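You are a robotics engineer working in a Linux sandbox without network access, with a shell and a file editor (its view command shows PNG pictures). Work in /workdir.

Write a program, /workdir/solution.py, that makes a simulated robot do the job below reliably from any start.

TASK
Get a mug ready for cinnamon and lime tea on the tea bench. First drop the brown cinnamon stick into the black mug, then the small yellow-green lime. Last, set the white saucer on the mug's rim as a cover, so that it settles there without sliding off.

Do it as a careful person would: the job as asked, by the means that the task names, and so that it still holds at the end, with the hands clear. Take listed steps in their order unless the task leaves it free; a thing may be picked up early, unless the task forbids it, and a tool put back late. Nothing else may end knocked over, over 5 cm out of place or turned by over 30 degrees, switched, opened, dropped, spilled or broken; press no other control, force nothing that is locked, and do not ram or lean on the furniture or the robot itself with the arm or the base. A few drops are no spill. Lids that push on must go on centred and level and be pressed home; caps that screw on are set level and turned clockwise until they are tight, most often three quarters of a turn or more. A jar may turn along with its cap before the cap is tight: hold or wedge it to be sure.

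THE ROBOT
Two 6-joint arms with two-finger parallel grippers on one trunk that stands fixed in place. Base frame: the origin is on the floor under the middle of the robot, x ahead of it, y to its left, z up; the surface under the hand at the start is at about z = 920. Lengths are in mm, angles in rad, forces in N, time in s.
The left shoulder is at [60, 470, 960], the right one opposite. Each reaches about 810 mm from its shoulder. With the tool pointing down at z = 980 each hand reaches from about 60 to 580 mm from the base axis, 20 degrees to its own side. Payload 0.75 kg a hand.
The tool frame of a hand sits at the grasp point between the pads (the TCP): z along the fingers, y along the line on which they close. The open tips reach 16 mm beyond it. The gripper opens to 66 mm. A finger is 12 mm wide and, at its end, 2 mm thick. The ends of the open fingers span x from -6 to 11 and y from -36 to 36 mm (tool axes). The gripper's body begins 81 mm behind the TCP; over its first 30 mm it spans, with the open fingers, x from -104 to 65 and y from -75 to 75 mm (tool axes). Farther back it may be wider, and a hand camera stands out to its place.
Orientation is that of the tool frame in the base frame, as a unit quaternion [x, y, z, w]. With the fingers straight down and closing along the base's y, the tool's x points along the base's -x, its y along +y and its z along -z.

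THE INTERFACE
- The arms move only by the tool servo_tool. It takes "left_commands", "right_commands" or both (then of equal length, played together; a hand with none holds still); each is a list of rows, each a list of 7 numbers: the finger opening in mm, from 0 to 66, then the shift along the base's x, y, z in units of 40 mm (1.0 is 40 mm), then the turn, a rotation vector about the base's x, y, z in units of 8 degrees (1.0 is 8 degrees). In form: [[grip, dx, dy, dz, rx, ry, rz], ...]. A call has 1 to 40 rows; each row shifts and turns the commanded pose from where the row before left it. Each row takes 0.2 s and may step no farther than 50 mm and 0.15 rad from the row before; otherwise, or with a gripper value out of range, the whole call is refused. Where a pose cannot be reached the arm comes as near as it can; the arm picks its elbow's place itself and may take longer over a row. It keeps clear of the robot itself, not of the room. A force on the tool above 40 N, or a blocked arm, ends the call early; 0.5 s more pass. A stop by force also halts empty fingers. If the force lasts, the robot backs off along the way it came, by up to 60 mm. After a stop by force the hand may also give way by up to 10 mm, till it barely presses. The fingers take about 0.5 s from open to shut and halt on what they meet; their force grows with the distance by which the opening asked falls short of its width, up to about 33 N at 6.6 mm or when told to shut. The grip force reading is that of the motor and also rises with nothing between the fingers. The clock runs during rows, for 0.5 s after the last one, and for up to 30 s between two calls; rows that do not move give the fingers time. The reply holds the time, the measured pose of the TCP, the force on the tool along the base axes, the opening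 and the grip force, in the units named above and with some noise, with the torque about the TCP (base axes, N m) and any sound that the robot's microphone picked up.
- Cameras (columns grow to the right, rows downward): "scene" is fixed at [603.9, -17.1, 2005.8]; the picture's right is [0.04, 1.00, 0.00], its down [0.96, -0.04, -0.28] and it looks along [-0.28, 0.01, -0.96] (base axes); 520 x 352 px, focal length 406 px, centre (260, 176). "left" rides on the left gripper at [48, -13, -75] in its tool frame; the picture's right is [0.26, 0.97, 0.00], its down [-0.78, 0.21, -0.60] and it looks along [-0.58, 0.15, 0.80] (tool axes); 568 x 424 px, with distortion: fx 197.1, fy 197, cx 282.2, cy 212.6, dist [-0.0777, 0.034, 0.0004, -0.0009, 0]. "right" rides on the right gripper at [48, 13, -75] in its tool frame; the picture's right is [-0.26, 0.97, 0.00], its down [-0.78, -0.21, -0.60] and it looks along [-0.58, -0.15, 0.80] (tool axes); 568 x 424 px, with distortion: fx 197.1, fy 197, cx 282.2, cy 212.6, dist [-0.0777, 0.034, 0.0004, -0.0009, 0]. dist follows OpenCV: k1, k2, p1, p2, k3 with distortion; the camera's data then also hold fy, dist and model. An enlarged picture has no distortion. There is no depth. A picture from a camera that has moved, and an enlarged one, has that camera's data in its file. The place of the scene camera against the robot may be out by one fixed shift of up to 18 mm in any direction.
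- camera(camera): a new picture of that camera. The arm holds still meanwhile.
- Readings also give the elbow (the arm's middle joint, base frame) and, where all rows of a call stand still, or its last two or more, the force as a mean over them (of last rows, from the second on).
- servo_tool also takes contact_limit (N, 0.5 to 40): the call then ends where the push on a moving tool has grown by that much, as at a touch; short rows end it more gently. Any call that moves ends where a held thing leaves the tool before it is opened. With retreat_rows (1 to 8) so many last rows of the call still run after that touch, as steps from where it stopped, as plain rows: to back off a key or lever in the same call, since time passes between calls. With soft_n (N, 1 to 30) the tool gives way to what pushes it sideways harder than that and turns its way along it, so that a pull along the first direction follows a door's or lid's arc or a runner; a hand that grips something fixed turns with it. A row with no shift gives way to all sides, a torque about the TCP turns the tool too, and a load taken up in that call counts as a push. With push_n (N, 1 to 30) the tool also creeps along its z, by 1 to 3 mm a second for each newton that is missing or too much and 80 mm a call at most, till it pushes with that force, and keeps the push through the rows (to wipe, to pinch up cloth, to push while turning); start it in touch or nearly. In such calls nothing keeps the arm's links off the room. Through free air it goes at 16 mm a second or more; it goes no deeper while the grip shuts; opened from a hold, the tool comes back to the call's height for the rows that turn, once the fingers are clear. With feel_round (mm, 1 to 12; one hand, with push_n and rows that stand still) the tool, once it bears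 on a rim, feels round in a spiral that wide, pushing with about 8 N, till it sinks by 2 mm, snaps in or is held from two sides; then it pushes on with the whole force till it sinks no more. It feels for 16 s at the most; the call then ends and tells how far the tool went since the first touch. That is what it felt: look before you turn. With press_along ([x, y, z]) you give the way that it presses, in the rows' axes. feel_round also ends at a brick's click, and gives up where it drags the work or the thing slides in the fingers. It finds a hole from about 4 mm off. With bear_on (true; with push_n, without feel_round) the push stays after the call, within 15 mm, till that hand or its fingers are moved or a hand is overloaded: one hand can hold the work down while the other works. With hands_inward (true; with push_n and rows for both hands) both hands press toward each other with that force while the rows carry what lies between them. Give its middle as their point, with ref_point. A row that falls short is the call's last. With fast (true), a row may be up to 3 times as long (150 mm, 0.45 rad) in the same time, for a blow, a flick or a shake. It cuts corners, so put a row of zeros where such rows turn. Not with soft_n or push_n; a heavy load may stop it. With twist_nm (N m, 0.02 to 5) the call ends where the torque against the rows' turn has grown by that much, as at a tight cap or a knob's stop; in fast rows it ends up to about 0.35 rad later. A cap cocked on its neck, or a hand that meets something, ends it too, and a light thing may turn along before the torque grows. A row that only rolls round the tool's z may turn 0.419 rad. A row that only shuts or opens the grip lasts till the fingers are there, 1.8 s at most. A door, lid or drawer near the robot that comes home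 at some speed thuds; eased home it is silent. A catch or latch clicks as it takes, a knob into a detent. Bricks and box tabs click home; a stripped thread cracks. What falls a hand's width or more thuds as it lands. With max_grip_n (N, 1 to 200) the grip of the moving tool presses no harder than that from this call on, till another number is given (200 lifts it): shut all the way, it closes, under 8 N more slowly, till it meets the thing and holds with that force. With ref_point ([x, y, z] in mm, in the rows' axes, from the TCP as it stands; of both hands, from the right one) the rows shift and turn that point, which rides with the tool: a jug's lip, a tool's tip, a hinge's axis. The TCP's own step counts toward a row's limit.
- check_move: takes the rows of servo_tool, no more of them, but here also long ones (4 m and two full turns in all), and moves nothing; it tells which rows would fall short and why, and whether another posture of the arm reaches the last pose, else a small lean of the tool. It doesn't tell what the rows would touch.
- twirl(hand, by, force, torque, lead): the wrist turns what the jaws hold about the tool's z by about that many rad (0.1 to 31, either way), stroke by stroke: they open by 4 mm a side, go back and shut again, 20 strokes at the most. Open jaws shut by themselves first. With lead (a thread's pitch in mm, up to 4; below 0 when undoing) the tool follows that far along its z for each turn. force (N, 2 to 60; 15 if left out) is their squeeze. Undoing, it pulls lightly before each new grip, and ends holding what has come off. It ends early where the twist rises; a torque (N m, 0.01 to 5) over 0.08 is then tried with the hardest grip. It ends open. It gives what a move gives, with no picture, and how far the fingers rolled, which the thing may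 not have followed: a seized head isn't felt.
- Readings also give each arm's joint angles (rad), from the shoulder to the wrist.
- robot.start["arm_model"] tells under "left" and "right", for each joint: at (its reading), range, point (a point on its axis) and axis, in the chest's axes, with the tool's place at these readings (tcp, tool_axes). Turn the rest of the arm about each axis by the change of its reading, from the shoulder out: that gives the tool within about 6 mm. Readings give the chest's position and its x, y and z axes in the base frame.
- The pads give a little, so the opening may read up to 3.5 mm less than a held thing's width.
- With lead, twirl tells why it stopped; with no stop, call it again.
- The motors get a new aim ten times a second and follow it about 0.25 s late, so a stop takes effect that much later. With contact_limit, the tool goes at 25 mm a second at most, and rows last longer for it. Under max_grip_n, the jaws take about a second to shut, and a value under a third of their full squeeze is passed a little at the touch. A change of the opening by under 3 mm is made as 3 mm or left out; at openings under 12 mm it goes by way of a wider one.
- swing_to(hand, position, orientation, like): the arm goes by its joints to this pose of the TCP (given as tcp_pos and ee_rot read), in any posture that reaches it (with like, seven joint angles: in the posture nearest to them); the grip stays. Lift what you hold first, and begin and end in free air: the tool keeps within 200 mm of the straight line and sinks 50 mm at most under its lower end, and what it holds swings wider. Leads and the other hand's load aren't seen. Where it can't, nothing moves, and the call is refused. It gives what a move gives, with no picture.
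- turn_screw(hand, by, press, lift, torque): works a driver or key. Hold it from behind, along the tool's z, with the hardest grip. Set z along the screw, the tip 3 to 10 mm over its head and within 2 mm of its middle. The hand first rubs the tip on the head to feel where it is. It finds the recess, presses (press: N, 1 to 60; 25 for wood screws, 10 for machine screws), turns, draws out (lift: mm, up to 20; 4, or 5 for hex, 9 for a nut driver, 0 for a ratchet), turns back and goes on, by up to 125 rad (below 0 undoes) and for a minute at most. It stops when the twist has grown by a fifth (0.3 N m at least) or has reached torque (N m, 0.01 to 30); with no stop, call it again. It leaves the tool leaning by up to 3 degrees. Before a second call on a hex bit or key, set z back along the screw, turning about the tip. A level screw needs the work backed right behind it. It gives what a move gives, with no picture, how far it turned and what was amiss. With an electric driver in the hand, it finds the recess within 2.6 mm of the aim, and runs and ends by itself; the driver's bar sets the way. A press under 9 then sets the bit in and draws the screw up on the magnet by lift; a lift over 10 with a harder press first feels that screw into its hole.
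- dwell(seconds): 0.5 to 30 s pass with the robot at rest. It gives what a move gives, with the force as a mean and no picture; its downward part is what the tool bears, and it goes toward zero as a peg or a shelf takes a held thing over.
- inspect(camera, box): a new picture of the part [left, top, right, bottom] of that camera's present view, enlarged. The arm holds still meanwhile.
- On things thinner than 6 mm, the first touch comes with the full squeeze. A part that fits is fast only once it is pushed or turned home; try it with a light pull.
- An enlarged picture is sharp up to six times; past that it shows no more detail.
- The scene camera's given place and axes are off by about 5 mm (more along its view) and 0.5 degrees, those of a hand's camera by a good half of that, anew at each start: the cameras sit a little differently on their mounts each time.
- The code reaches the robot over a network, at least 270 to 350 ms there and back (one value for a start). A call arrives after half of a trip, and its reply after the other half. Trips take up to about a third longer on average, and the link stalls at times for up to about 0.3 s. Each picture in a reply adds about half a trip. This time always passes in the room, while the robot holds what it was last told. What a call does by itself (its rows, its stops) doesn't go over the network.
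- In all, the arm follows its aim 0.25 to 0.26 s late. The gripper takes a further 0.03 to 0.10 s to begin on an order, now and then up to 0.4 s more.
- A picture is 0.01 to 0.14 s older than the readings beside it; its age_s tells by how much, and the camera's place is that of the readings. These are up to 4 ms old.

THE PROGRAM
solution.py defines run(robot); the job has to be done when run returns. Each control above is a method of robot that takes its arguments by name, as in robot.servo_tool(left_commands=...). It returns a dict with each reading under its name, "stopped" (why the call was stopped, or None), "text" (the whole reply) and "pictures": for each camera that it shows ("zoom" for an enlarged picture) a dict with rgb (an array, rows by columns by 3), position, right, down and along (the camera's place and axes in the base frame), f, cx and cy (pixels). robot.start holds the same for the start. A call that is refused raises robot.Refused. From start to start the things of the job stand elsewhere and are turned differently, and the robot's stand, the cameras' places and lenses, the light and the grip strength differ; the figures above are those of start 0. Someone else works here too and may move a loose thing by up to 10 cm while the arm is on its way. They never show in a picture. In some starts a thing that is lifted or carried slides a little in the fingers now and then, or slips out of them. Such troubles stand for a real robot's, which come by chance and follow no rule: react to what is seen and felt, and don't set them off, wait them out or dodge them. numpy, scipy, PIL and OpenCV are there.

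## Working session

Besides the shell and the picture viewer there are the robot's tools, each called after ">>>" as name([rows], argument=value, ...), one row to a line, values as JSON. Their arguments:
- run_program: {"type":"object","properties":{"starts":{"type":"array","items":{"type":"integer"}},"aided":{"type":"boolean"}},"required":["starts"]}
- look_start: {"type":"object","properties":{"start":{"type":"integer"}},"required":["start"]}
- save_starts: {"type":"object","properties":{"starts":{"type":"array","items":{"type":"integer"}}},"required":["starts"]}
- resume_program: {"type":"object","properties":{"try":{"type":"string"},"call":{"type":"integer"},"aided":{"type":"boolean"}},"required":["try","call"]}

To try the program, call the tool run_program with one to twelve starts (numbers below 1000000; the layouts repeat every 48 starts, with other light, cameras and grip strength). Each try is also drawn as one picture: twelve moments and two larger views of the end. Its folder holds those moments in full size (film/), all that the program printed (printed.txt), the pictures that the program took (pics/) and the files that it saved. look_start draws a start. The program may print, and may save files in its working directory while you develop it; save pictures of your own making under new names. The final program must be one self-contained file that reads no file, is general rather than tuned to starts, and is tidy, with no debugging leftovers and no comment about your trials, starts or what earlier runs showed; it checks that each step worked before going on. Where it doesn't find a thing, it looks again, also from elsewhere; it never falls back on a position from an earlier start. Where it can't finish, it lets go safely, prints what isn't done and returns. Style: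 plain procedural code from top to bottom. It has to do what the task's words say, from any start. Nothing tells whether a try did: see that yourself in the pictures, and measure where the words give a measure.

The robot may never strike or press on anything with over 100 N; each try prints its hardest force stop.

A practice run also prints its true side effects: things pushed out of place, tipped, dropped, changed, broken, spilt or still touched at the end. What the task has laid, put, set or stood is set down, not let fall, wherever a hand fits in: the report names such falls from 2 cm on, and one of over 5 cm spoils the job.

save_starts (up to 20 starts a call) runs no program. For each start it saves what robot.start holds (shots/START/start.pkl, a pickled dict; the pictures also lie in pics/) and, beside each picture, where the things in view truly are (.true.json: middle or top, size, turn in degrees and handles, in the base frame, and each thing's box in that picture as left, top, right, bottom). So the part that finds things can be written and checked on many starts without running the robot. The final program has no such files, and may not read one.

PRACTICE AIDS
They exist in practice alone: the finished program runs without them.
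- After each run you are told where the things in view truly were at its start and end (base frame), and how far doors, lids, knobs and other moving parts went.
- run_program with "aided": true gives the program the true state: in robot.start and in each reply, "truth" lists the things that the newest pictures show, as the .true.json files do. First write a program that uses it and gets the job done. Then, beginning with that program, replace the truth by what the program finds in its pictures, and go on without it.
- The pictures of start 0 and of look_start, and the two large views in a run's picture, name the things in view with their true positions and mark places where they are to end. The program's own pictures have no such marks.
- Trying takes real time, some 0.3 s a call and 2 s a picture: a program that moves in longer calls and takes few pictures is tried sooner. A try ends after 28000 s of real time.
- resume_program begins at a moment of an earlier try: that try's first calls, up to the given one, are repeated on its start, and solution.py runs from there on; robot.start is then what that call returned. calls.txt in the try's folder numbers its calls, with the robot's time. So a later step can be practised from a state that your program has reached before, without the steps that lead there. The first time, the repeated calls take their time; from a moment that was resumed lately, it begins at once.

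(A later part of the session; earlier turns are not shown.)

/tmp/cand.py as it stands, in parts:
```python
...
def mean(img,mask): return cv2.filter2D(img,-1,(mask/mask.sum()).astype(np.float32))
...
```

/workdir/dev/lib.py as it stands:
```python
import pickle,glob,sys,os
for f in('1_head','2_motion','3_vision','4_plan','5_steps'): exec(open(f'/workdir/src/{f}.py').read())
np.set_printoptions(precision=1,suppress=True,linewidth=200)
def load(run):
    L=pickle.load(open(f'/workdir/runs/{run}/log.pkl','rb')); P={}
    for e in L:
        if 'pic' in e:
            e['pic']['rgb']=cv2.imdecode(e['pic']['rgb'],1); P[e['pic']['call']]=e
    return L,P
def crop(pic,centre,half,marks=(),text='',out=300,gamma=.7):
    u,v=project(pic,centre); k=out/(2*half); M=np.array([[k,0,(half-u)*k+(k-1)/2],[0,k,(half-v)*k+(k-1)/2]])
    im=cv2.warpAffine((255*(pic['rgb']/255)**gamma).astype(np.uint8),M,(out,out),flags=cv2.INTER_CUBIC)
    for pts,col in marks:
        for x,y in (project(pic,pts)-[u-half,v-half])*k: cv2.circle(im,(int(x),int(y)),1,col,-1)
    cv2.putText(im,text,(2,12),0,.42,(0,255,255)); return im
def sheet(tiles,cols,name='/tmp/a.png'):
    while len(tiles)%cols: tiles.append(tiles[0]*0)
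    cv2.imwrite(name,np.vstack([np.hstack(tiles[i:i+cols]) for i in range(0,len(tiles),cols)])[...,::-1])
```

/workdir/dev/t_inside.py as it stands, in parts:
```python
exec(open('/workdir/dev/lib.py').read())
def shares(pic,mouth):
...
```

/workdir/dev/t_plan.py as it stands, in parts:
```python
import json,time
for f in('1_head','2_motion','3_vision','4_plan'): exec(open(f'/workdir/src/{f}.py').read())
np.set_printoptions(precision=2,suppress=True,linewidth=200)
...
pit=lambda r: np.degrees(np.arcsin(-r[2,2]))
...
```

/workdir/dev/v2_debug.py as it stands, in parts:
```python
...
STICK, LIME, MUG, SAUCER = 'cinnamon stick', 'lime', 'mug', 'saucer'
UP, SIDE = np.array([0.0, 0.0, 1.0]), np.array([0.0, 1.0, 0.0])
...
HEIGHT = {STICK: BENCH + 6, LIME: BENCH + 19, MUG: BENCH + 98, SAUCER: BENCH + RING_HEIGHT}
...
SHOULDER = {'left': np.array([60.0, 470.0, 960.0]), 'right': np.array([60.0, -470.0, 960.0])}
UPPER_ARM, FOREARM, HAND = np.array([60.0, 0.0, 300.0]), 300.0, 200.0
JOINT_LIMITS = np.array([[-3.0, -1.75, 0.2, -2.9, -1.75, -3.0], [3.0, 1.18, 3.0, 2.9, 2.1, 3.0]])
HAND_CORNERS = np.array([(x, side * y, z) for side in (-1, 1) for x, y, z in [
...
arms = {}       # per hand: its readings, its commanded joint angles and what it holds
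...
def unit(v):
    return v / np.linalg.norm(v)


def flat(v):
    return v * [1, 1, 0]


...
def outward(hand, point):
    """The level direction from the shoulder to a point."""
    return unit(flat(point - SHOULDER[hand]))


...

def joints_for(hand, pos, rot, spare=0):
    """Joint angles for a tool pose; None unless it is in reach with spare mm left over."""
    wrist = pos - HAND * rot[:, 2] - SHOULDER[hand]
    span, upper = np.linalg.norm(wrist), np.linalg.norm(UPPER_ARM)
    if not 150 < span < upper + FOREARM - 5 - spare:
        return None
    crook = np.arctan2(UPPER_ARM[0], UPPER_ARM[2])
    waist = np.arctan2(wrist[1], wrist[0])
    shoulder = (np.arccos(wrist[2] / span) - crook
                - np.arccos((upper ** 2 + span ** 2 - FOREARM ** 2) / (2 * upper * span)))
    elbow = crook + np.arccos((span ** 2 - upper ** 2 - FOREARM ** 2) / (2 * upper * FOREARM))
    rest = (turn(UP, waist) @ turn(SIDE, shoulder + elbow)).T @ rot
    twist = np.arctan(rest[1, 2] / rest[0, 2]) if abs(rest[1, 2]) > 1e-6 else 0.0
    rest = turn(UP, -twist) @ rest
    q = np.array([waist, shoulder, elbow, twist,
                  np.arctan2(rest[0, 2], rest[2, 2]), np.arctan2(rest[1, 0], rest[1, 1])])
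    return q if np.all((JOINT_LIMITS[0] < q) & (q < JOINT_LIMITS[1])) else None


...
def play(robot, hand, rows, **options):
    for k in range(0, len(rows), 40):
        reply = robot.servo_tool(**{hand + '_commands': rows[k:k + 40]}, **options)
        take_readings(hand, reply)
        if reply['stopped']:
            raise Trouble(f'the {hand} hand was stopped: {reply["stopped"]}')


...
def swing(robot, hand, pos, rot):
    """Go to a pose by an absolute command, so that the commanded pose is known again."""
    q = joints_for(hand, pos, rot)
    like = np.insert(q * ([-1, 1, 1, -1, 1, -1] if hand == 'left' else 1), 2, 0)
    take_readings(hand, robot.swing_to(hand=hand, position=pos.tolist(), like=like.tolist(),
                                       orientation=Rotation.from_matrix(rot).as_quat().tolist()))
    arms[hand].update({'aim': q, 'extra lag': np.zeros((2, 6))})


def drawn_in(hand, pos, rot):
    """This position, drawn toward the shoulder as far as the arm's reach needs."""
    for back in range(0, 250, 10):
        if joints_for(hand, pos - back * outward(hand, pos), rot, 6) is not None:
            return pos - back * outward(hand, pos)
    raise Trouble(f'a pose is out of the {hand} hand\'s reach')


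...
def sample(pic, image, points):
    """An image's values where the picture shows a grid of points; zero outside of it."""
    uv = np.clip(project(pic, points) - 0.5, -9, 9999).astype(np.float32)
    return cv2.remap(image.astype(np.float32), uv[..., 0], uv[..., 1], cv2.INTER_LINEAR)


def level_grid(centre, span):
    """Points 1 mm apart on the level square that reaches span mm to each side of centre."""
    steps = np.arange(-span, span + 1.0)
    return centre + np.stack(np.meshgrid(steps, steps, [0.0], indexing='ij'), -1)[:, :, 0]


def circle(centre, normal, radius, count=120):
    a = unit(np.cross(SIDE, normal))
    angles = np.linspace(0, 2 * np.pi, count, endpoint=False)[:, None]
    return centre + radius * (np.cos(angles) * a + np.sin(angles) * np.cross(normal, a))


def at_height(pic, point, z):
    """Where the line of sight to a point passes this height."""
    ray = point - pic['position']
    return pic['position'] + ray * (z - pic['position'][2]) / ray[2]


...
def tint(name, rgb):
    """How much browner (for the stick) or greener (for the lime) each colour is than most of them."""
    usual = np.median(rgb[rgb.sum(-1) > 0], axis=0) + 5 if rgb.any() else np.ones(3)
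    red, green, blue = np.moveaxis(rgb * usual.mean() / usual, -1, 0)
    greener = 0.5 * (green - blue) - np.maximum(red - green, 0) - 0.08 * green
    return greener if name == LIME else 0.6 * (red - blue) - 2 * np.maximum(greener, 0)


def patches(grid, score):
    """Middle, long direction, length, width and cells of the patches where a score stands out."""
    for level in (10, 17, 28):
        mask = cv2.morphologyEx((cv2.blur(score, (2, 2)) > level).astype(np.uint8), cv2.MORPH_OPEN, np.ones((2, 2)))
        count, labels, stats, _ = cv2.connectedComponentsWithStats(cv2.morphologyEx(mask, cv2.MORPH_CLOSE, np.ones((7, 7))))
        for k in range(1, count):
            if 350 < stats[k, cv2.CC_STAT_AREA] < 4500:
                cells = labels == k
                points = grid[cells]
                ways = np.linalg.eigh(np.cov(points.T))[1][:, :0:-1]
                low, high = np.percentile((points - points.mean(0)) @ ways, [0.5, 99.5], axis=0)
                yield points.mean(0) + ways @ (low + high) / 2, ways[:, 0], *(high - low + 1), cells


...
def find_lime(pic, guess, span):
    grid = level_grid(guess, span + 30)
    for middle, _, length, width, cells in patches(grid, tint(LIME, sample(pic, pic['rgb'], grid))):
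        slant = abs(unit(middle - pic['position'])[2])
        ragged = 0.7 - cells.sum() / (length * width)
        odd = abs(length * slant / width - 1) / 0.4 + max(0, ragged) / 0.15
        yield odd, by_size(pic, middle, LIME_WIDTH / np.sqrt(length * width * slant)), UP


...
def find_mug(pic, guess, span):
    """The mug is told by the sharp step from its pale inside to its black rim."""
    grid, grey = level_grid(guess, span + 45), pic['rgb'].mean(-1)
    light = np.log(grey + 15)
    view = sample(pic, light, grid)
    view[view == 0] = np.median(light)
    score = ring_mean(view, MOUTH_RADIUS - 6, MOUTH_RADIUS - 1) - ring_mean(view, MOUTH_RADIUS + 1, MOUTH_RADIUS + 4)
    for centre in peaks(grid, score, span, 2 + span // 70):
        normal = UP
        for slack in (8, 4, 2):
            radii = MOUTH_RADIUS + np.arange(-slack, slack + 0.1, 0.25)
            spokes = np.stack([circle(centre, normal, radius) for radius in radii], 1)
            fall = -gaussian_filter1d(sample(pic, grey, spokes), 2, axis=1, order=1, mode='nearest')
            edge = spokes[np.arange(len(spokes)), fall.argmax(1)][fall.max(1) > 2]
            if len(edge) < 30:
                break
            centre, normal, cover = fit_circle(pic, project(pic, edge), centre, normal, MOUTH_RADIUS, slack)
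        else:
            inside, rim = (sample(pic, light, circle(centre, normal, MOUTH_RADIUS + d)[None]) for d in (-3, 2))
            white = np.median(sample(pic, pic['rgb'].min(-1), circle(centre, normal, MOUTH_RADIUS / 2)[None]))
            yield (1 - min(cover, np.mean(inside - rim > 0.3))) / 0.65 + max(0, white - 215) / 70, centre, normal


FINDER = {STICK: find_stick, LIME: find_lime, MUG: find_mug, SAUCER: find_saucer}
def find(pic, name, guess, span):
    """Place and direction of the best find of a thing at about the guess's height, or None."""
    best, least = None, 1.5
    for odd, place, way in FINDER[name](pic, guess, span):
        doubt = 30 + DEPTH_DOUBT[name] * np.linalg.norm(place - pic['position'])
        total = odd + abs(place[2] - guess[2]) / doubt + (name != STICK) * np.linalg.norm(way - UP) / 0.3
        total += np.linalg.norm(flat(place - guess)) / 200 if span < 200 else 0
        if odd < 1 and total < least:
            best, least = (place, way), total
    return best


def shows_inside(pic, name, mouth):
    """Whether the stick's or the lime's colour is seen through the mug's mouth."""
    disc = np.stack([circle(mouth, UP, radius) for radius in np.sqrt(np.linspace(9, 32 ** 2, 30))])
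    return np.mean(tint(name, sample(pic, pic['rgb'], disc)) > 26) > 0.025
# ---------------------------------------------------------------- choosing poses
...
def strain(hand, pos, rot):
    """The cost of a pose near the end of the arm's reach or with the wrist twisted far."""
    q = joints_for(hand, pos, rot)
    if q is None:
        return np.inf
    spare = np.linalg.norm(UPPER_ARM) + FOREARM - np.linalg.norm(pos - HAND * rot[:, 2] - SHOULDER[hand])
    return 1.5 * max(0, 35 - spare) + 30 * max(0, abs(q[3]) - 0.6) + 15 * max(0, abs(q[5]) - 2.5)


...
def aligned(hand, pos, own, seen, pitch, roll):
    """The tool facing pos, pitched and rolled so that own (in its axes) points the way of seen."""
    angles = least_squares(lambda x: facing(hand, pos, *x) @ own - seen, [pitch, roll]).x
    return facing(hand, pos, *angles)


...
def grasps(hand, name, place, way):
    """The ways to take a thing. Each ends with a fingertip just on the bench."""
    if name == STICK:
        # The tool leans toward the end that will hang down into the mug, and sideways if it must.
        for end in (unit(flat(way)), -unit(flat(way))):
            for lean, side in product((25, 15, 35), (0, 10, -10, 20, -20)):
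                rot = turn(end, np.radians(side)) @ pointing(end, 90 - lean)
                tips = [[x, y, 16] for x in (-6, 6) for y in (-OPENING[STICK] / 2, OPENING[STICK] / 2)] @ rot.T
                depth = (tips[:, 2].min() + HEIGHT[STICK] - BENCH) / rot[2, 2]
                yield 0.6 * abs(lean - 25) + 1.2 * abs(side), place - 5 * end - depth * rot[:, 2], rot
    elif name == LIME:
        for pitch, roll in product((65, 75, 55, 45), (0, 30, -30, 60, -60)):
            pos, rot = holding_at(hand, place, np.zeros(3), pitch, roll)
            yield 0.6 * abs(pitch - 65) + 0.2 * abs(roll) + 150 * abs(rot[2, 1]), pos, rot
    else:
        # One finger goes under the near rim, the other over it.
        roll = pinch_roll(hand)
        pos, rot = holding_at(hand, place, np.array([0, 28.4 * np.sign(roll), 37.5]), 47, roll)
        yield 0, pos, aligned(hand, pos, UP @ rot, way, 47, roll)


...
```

View /tmp/a.png

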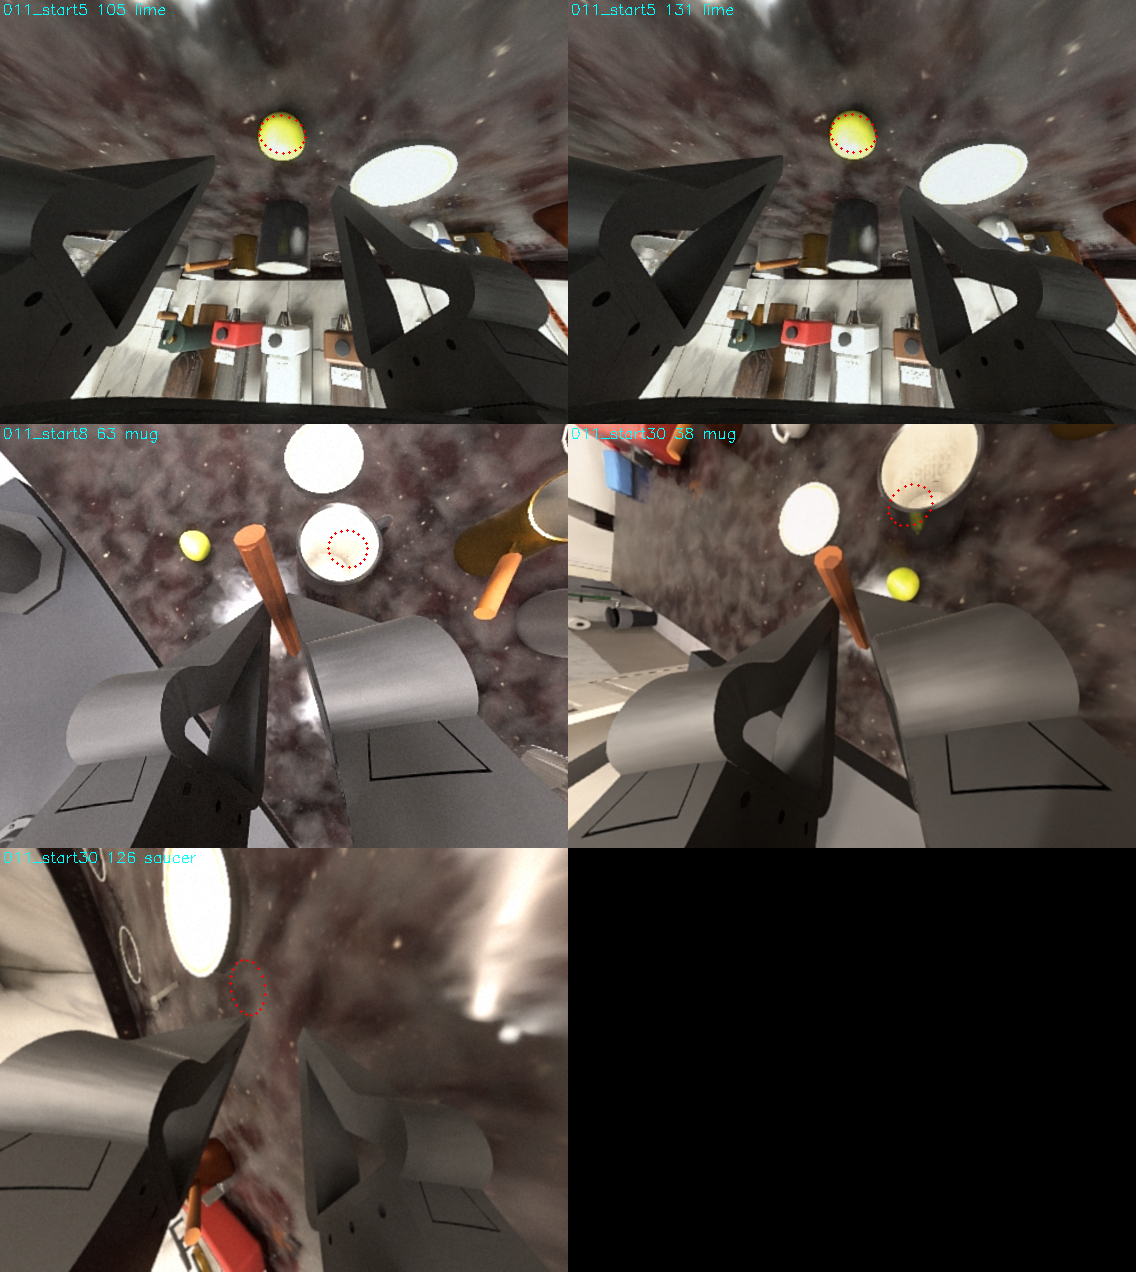

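```bash
cd /workdir; cat > /tmp/t.py <<'E'
exec(open('/workdir/dev/lib.py').read())
L,P=load('011_start5')
e=[e for e in L if e['kind']=='find' and e['call']==105][0]; pic=P[105]['pic']
grid=level_grid(e['guess'],90); rgb=sample(pic,pic['rgb'],grid); t=tint(LIME,rgb)
for m,_,l,w,cells in patches(grid,t): print(m,l,w,cells.sum(),abs(unit(m-pic['position'])[2]))
print(pic['rgb'][114:162:6,282].tolist(), np.median(rgb.reshape(-1,3),0))
sheet([cv2.resize(rgb.astype(np.uint8),None,fx=2,fy=2),cv2.resize(np.repeat(np.clip(t*4,0,255).astype(np.uint8)[...,None],3,2),None,fx=2,fy=2)],2)
L,P=load('011_start8')
for c in (17,20,45,48):
    a=P[c]['arm']; print(c,a['pos'],np.degrees(a['q']),1000*(a['q']-a['aim']),'spare',606-np.linalg.norm(a['pos']-HAND*a['rot'][:,2]-SHOULDER['right']))
for c in (63,81,103,108):
    a=P[c]['arm']; print(c,a['pos'],np.degrees(a['q']),1000*(a['q']-a['aim']),'spare',606-np.linalg.norm(a['pos']-HAND*a['rot'][:,2]-SHOULDER['right']))
E
python /tmp/t.py; cat runs/011_start8/printed.txt
```

```text
[528.3 163.2 939. ] 50.337990823367974 46.01562363867406 1251 0.7501472691452107
[524.1 166.7 939. ] 42.235303653414036 41.296024809002375 976 0.7642324263477093
[522.5 168.3 939. ] 41.185933058604896 34.639134808694294 731 0.7700563350902926
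[[120, 118, 35], [209, 210, 61], [232, 242, 102], [235, 245, 133], [234, 241, 148], [237, 242, 212], [236, 244, 242], [236, 242, 178]] [76.7 68.2 62.8]
17 [ 400.   -53.6 1003.8] [ 62.6  29.8  64.4 -34.2  79.1  81.2] [ 1.8 50.1 -9.7  8.   4.1 -8.4] spare 63.929675085897316
20 [416.9 -54.9 972.4] [ 60.6  30.9  68.6 -34.4  71.9  80.6] [-7.2  4.2  0.8 11.4 -9.9 -5.2] spare 74.17152748886122
45 [ 400.4  -52.8 1005.3] [ 62.7  29.9  64.  -34.4  79.3  81.4] [-2.4 50.1 -7.5  5.   3.9 -4.5] spare 62.98530645519338
48 [422.8 -55.4 976.2] [ 57.   33.4  60.4 -23.7  77.7  72.2] [ 0.9 49.5 -3.9  0.9 -0.7  0.5] spare 54.786642573096856
63 [ 408.6   -0.1 1113. ] [ 53.4  18.7  64.4   0.1  54.7 164.6] [-5.   4.5  3.6  2.   2.6 -6.8] spare 63.9296750858972
81 [ 406.5    2.9 1113.1] [ 53.8  19.3  63.2  -0.1  55.8 165. ] [-2.1  3.  14.7 -2.   3.2  0.2] spare 61.116533480942735
103 [ 406.7    2.9 1112.3] [ 53.8  19.4  63.1  -0.2  56.  165.3] [ 5.9  7.8 12.9 -3.   1.2  5.2] spare 60.85174299736423
108 [ 498.3   34.3 1065.8] [ 49.   30.6  60.8   0.1  33.6 164.8] [-1.   6.5 18.8  2.  -1.6 -3.8] spare 55.67074598037618
something holds the right hand back
the mug is not where it was
something holds the right hand back
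off 3.1 [-2.9  1.8 -0.7] [ 3.8 -1.4]
not done: []
calls 222 real 597s
```

View /tmp/a.png

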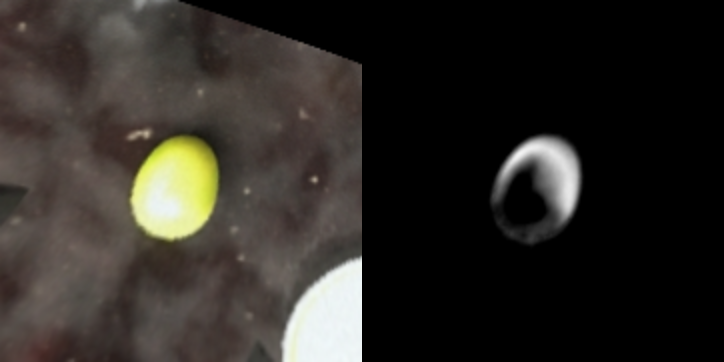

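```bash
cd /workdir; cat > /tmp/t.py <<'E'
exec(open('/workdir/dev/lib.py').read())
tiles=[]
for run in ['011_start1','011_start18','011_start28','011_start5','011_start8','011_start10','011_start30','010_start0','010_start3']:
    L,P=load(run)
    for e in L:
        if e['kind']=='find' and e['name']==MUG and e['span']==20 and P[e['call']]['kind']=='pic':
            pic=P[e['call']]['pic']
            c=sorted(FINDER[MUG](pic,e['guess'],20),key=lambda f:f[0])[:1]
            marks=[(circle(e['guess'],UP,36,40),(255,0,0))]+[(circle(f[1],f[2],36,40),(0,255,0)) for f in c]
            tiles.append(crop(pic,e['guess'],110,marks,text=f"{run[4:]} "+' '.join('%.2f %s'%(f[0],(f[1]-e['guess']).round()) for f in c),out=250,gamma=.9))
sheet(tiles,5)
E
python /tmp/t.py
```

```text
(no output)
```

View /tmp/a.png

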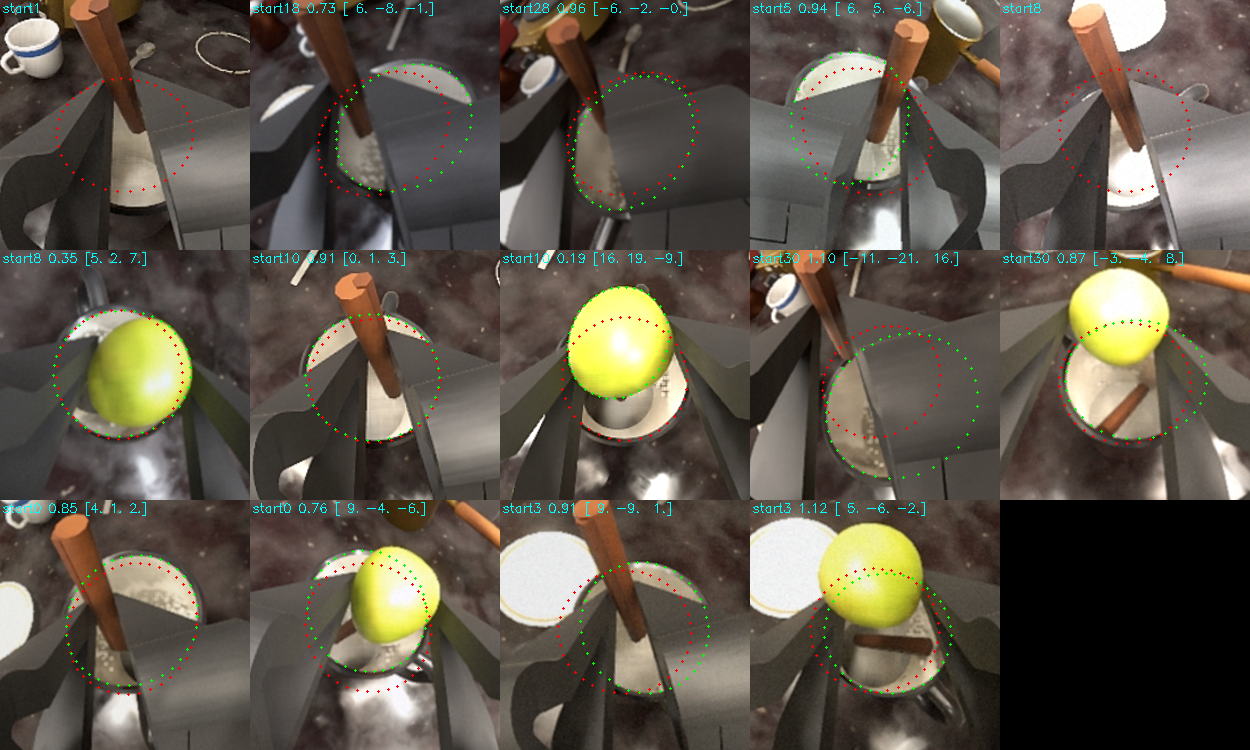

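```bash
cd /workdir; cp -r src dev/src_v2; python - <<'E'
import re
def sub(f,a,b,n=1):
    s=open(f).read(); assert s.count(a)>=1,(f,a); assert n!=1 or s.count(a)==1,(f,a,s.count(a)); open(f,'w').write(s.replace(a,b))
H,M,V,P,S=[f'src/{n}.py' for n in('1_head','2_motion','3_vision','4_plan','5_steps')]
sub(H,"JOINT_LIMITS =","LEAST_SPARE = 21.0      # nearer to full stretch, the joints' friction reads as a blow on the tool\nJOINT_LIMITS =")
sub(M,'''def joints_for(hand, pos, rot, spare=0):
    """Joint angles for a tool pose; None unless it is in reach with spare mm left over."""
    wrist = pos - HAND * rot[:, 2] - SHOULDER[hand]
    span, upper = np.linalg.norm(wrist), np.linalg.norm(UPPER_ARM)
    if not 150 < span < upper + FOREARM - 5 - spare:
        return None
''','''def spare_reach(hand, pos, rot):
    return np.linalg.norm(UPPER_ARM) + FOREARM - np.linalg.norm(pos - HAND * rot[:, 2] - SHOULDER[hand])


def joints_for(hand, pos, rot):
    """Joint angles for a tool pose, or None if it is out of reach."""
    if not 8 < spare_reach(hand, pos, rot) < 450:
        return None
    wrist = pos - HAND * rot[:, 2] - SHOULDER[hand]
    span, upper = np.linalg.norm(wrist), np.linalg.norm(UPPER_ARM)
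''')
sub(M,'''        if reply['stopped']:
''','''        if reply['stopped']:
            arms[hand]['aim'] = arms[hand]['q']
''')
sub(M,'''    for back in range(0, 250, 10):
        if joints_for(hand, pos - back * outward(hand, pos), rot, 6) is not None:
            return pos - back * outward(hand, pos)
''','''    for nearer in pos - np.arange(0, 250, 2)[:, None] * outward(hand, pos):
        if spare_reach(hand, nearer, rot) > LEAST_SPARE:
            return nearer
''')
sub(P,'''    spare = np.linalg.norm(UPPER_ARM) + FOREARM - np.linalg.norm(pos - HAND * rot[:, 2] - SHOULDER[hand])
    return 1.5 * max(0, 35 - spare) + 30''','''    spare = spare_reach(hand, pos, rot) - LEAST_SPARE
    return max(0, 25 - spare) + 6 * max(0, 6 - spare) + 30''')
E
cat dev/t_plan.py
```

```text
import json,time
for f in('1_head','2_motion','3_vision','4_plan'): exec(open(f'/workdir/src/{f}.py').read())
np.set_printoptions(precision=2,suppress=True,linewidth=200)
L=json.load(open('/workdir/dev/layouts.json'))
pit=lambda r: np.degrees(np.arcsin(-r[2,2]))
for s,l in L.items():
    places.clear(); arms.update(left={},right={}); o=f'{s:>2}'; t0=time.time()
    for n,(c,y) in l.items(): places[n]=(np.array([*c,HEIGHT[n]]),np.array([np.cos(y),np.sin(y),0]) if n==STICK else UP)
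    for n in (STICK,LIME,SAUCER):
        try: h=best_hand(n)
        except Trouble as e: o+=' | '+str(e); continue
        c,p,r=best_grasp(h,n,*places[n]); o+=' | %s g%.0f p%.0f'%(h[0],c,pit(r))
        if n==STICK: o+=' s%.0f'%np.degrees(np.arcsin(r[2,1]))
        a,b=route_costs(h,n)
        if a>b:
            arms[h]['grasp']=(p,r); c,p,r=best_spot(h,n,OTHER[h]); o+=' RELAY%.0f %s'%(c,p[:2].round() if p is not None else None); h=OTHER[h]
        c,p,r=best_drop(h,n,places[MUG][0]); o+=' d%.0f p%.0f h%.0f'%(c,pit(r),p[2]-HEIGHT[MUG])
        del places[n]
    print(o,'%.1fs'%(time.time()-t0))
```

```bash
cd /workdir; cat > dev/ed.py <<'E'
def sub(f,a,b,n=1):
    s=open(f).read(); assert s.count(a)>=1,(f,a); assert n!=1 or s.count(a)==1,(f,a,s.count(a)); open(f,'w').write(s.replace(a,b))
H,M,V,P,S=[f'/workdir/src/{n}.py' for n in('1_head','2_motion','3_vision','4_plan','5_steps')]
E
python - <<'E'
exec(open('/workdir/dev/ed.py').read())
sub(P,"        yield 0, pos, aligned(hand, pos, UP @ rot, way, 47, roll)","        yield strain(hand, pos + 15 * outward(hand, pos), rot), pos, aligned(hand, pos, UP @ rot, way, 47, roll)")
f='/workdir/dev/t_plan.py'
sub(f,"' | %s g%.0f p%.0f'%(h[0],c,pit(r))","' | %s g%.0f p%.0f ~%.0f'%(h[0],c,pit(r),spare_reach(h,p,r))")
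sub(f,"' d%.0f p%.0f h%.0f'%(c,pit(r),p[2]-HEIGHT[MUG])","' d%.0f p%.0f ~%.0f'%(c,pit(r),spare_reach(h,p,r))")
sub(f,"print(o,'%.1fs'%(time.time()-t0))","print(o)")
E
python dev/t_plan.py
```

```text
 0 | r g0 p65 ~160 s0 d6 p30 ~65 | l g0 p65 ~167 d11 p35 ~51 | l g15 p47 ~231 d0 p32 ~111
 1 | r g0 p65 ~190 s0 RELAY14 [371.  55.] d19 p20 ~59 | l g3 p65 ~43 d27 p20 ~52 | l g15 p47 ~216 d0 p32 ~74
 2 | r g0 p65 ~251 s0 d13 p25 ~67 | l g0 p65 ~178 d1 p50 ~62 | l g34 p47 ~227 d0 p32 ~171
 3 | r g0 p65 ~242 s0 d7 p30 ~61 | l g0 p65 ~71 d12 p35 ~47 | l g34 p47 ~153 d0 p32 ~106
 4 | r g0 p65 ~215 s0 d7 p35 ~64 | l g0 p65 ~136 d4 p45 ~64 | l g66 p47 ~138 d0 p32 ~156
 5 | r g0 p65 ~82 s0 RELAY9 [441. -10.] d14 p25 ~49 | l g0 p65 ~108 d21 p20 ~54 | l g15 p47 ~161 d0 p32 ~76
 6 | r g0 p65 ~224 s0 d4 p35 ~93 | l g0 p65 ~228 d7 p40 ~57 | l g66 p47 ~126 d0 p32 ~132
 7 | r g0 p65 ~204 s0 d13 p25 ~66 | l g0 p65 ~154 d3 p50 ~54 | l g43 p47 ~185 d0 p32 ~163
 8 | r g7 p55 ~88 s0 d6 p35 ~74 | l g0 p65 ~212 d3 p50 ~55 | l g73 p47 ~137 d0 p32 ~164
 9 | r g0 p65 ~234 s0 d6 p25 ~69 | r g2 p65 ~44 d13 p30 ~50 | l g53 p47 ~75 d2 p32 ~63
10 | r g0 p65 ~163 s0 d1 p35 ~71 | r g0 p65 ~70 d9 p35 ~65 | l g15 p47 ~171 RELAY30 [497.  33.] d0 p32 ~125
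11 | r g7 p65 ~42 s0 RELAY0 [440. -10.] d13 p25 ~69 | l g0 p65 ~175 d21 p25 ~58 | l g15 p47 ~196 d0 p32 ~95
12 | r g0 p65 ~231 s0 d9 p25 ~60 | r g0 p65 ~163 d15 p25 ~53 | l g16 p47 ~153 d19 p32 ~45
13 | r g0 p65 ~200 s0 d4 p35 ~66 | l g0 p65 ~219 d9 p35 ~58 | l g37 p47 ~176 d0 p32 ~117
14 | r g0 p65 ~273 s0 d2 p35 ~85 | r g0 p65 ~75 d8 p40 ~64 | l g35 p47 ~187 d0 p32 ~114
15 | r g36 p65 ~75 s0 d1 p35 ~72 | r g0 p65 ~95 d9 p40 ~51 | l g26 p47 ~174 d0 p32 ~70
16 | r g0 p65 ~229 s0 d1 p35 ~107 | r g0 p65 ~103 d4 p50 ~52 | r g43 p47 ~43 d0 p32 ~161
17 | r g0 p65 ~142 s0 RELAY0 [411. -40.] d3 p35 ~65 | l g0 p65 ~186 d9 p35 ~59 | l g29 p47 ~146 d0 p32 ~119
18 | l g41 p50 ~35 s20 d5 p35 ~56 | l g0 p65 ~150 d11 p35 ~50 | l g21 p47 ~178 d0 p32 ~110
19 | l g7 p55 ~49 s0 d6 p35 ~55 | l g0 p65 ~202 d12 p35 ~49 | l g15 p47 ~251 d0 p32 ~109
20 | r g0 p65 ~115 s0 d5 p30 ~64 | l g0 p65 ~181 d20 p30 ~46 | l g27 p47 ~188 d0 p32 ~96
21 | r g24 p58 ~79 s20 d15 p25 ~53 | l g0 p65 ~153 d7 p40 ~56 | l g56 p47 ~121 d0 p32 ~131
22 | r g2 p65 ~69 s0 d15 p20 ~54 | l g0 p65 ~173 d22 p25 ~49 | l g15 p47 ~194 d0 p32 ~86
23 | r g0 p65 ~193 s0 d8 p30 ~69 | l g0 p65 ~202 d6 p40 ~65 | l g35 p47 ~203 d0 p32 ~140
24 | r g0 p65 ~175 s0 RELAY4 [413. -40.] d4 p35 ~60 | l g0 p65 ~98 d10 p35 ~54 | l g47 p47 ~103 d0 p32 ~113
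25 | l g24 p58 ~53 s-20 d5 p35 ~56 | l g0 p65 ~79 d11 p35 ~50 | l g15 p47 ~206 d0 p32 ~110
26 | r g29 p65 ~144 s0 d2 p35 ~80 | r g0 p65 ~166 d8 p40 ~59 | l g36 p47 ~185 d0 p32 ~111
27 | l g0 p65 ~112 s0 d1 p35 ~133 | l g0 p65 ~268 d1 p50 ~78 | l g44 p47 ~200 d0 p32 ~188
28 | r g0 p65 ~180 s0 d24 p15 ~52 | l g0 p65 ~113 d27 p25 ~43 | l g15 p47 ~221 d0 p32 ~80
29 | r g0 p65 ~252 s0 d2 p35 ~78 | r g0 p65 ~68 d8 p40 ~56 | l g36 p47 ~164 d0 p32 ~109
30 | r g0 p65 ~149 s0 d34 p15 ~42 | l g44 p55 ~47 d27 p20 ~57 | l g15 p47 ~172 d0 p32 ~78
31 | r g1 p65 ~102 s0 d18 p25 ~56 | l g14 p55 ~148 d1 p50 ~78 | l g40 p47 ~216 d0 p32 ~188
```

```bash
cd /workdir; python - <<'E'
exec(open('/workdir/dev/ed.py').read())
sub(P,"product((25, 15, 35), (0, 10, -10, 20, -20))","product((25, 15, 35, 45), range(-30, 31, 10))")
sub(P,"yield 0.6 * abs(lean - 25) + 1.2 * abs(side), place","yield 0.06 * ((lean - 25) ** 2 + side ** 2), place")
sub(P,"product((65, 75, 55, 45), (0, 30, -30, 60, -60))","product(range(35, 76, 10), range(-60, 61, 30))")
sub(V,'''    usual = np.median(rgb[rgb.sum(-1) > 0], axis=0) + 5 if rgb.any() else np.ones(3)
    red, green''','''    usual = np.median(rgb[rgb.sum(-1) > 0], axis=0) + 5 if rgb.any() else np.ones(3)
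    usual = np.sqrt(usual) if name == LIME else usual
    red, green''')
sub(V,'''    for middle, _, length, width, cells in patches(grid, tint(LIME, sample(pic, pic['rgb'], grid))):
        slant = abs(unit(middle - pic['position'])[2])
        ragged = 0.7 - cells.sum() / (length * width)
''','''    for middle, _, length, width, cells in patches(grid, tint(LIME, sample(pic, pic['rgb'], grid)), filled=True):
        slant = abs(unit(middle - pic['position'])[2])
        ragged = 0.7 - cells.sum() / (length * width)
''')
sub(V,'''def patches(grid, score):''','''def patches(grid, score, filled=False):''')
sub(V,'''                cells = labels == k
''','''                cells = labels == k
                if filled:      # a highlight leaves a hole or a bay in the colour
                    hull = cv2.convexHull(cv2.findNonZero(cells.astype(np.uint8)))
                    cells = cv2.fillConvexPoly(np.zeros_like(mask), hull, 1) > 0
''')
sub(V,"max(0, white - 215) / 70","max(0, white - 215) / 110")
sub(V,"best, least = None, 1.5","best, least = None, 2.2 if span < 200 else 1.5")
sub(V,'''    return np.mean(tint(name, sample(pic, pic['rgb'], disc)) > 26) > 0.025''','''    rgb = sample(pic, pic['rgb'], disc).reshape(-1, 3) + 10
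    red, green, blue = (rgb / np.median(rgb, axis=0)).T
    if name == STICK:
        return np.mean((red > 1.28 * green) & (red > 1.4 * blue)) > 0.012
    return np.mean((green > 1.35 * blue) & (red < 1.1 * green)) > 0.04''')
E
cat > dev/t_regress.py <<'E'
exec(open('/workdir/dev/lib.py').read())
names=sys.argv[2].split(',') if len(sys.argv)>2 else None
for run in sorted(glob.glob('/workdir/runs/'+sys.argv[1])):
    run=os.path.basename(run); L,P=load(run); n=0; seen=0; bad=0
    for e in L:
        if e['kind']=='find' and e['call'] in P and (not names or any(k in e['name'] for k in names)):
            if e['span']==20 and e['name']==MUG: continue
            if e['span']>200:
                seen+=1
                if seen>14: continue
            pic=P[e['call']]['pic']; f=find(pic,e['name'],e['guess'],e['span']); o=e['found']; n+=1
            if (f is None)!=(o is None) or (f is not None and np.linalg.norm(flat(at_height(pic,f[0],o[0][2])-o[0]))+.1*abs(f[0][2]-o[0][2])>1.5):
                bad+=1
                if bad<5: print(run,e['call'],P[e['call']]['kind'],e['name'],e['span'],'old',None if o is None else o[0]-e['true'],'new',None if f is None else f[0]-e['true'])
    print(run,n,'finds',bad,'changed')
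E
python dev/t_regress.py '01[01]_*' lime,mug
```

```text
010_start0 3 mosaic lime 500 old [11.2 21.8 15. ] new [  4.5  24.4 -11.6]
010_start0 45 mosaic lime 500 old [10.9 22.  13.6] new [  4.4  24.5 -12.1]
010_start0 52 mosaic lime 500 old [11.4 21.7 15.5] new [  4.5  24.4 -11.6]
010_start0 82 pic mug 130 old [-2.3 12.5 -8. ] new [ -2.3  12.5 -17.1]
010_start0 13 finds 4 changed
010_start3 3 mosaic lime 500 old [ -4.7 -10.4  14.1] new [ -9.6 -13.   -6.7]
010_start3 41 mosaic lime 500 old [ -4.7 -10.3  14.5] new [ -9.6 -13.   -6.7]
010_start3 10 finds 2 changed
011_start1 13 finds 0 changed
011_start10 9 finds 0 changed
011_start18 13 finds 0 changed
011_start21 2 finds 0 changed
011_start28 3 mosaic lime 500 old [ -2.3  10.2 -10. ] new [-3.1  8.2  4.2]
011_start28 44 mosaic lime 500 old [ -2.3  10.2 -10. ] new [-3.2  7.5  8.4]
011_start28 76 mosaic lime 500 old [-2.3 10.1 -9.2] new [-3.2  7.5  8.4]
011_start28 108 mosaic lime 500 old [-2.3 10.  -8.3] new [-3.5  6.9 12.3]
011_start28 13 finds 6 changed
011_start30 38 pic mug 130 old None new [ 3.3 11.6 16.9]
011_start30 14 finds 1 changed
011_start5 105 pic lime 60 old None new [-4.5 -2.6  7.6]
011_start5 131 pic lime 60 old None new [-5.  -2.5  7.9]
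011_start5 157 pic lime 60 old None new [-5.1 -2.1  8.2]
011_start5 182 pic lime 60 old None new [-5.  -2.4  7.7]
011_start5 21 finds 6 changed
011_start8 63 pic mug 130 old None new [-1.4 13.4 15.9]
011_start8 18 finds 1 changed
```

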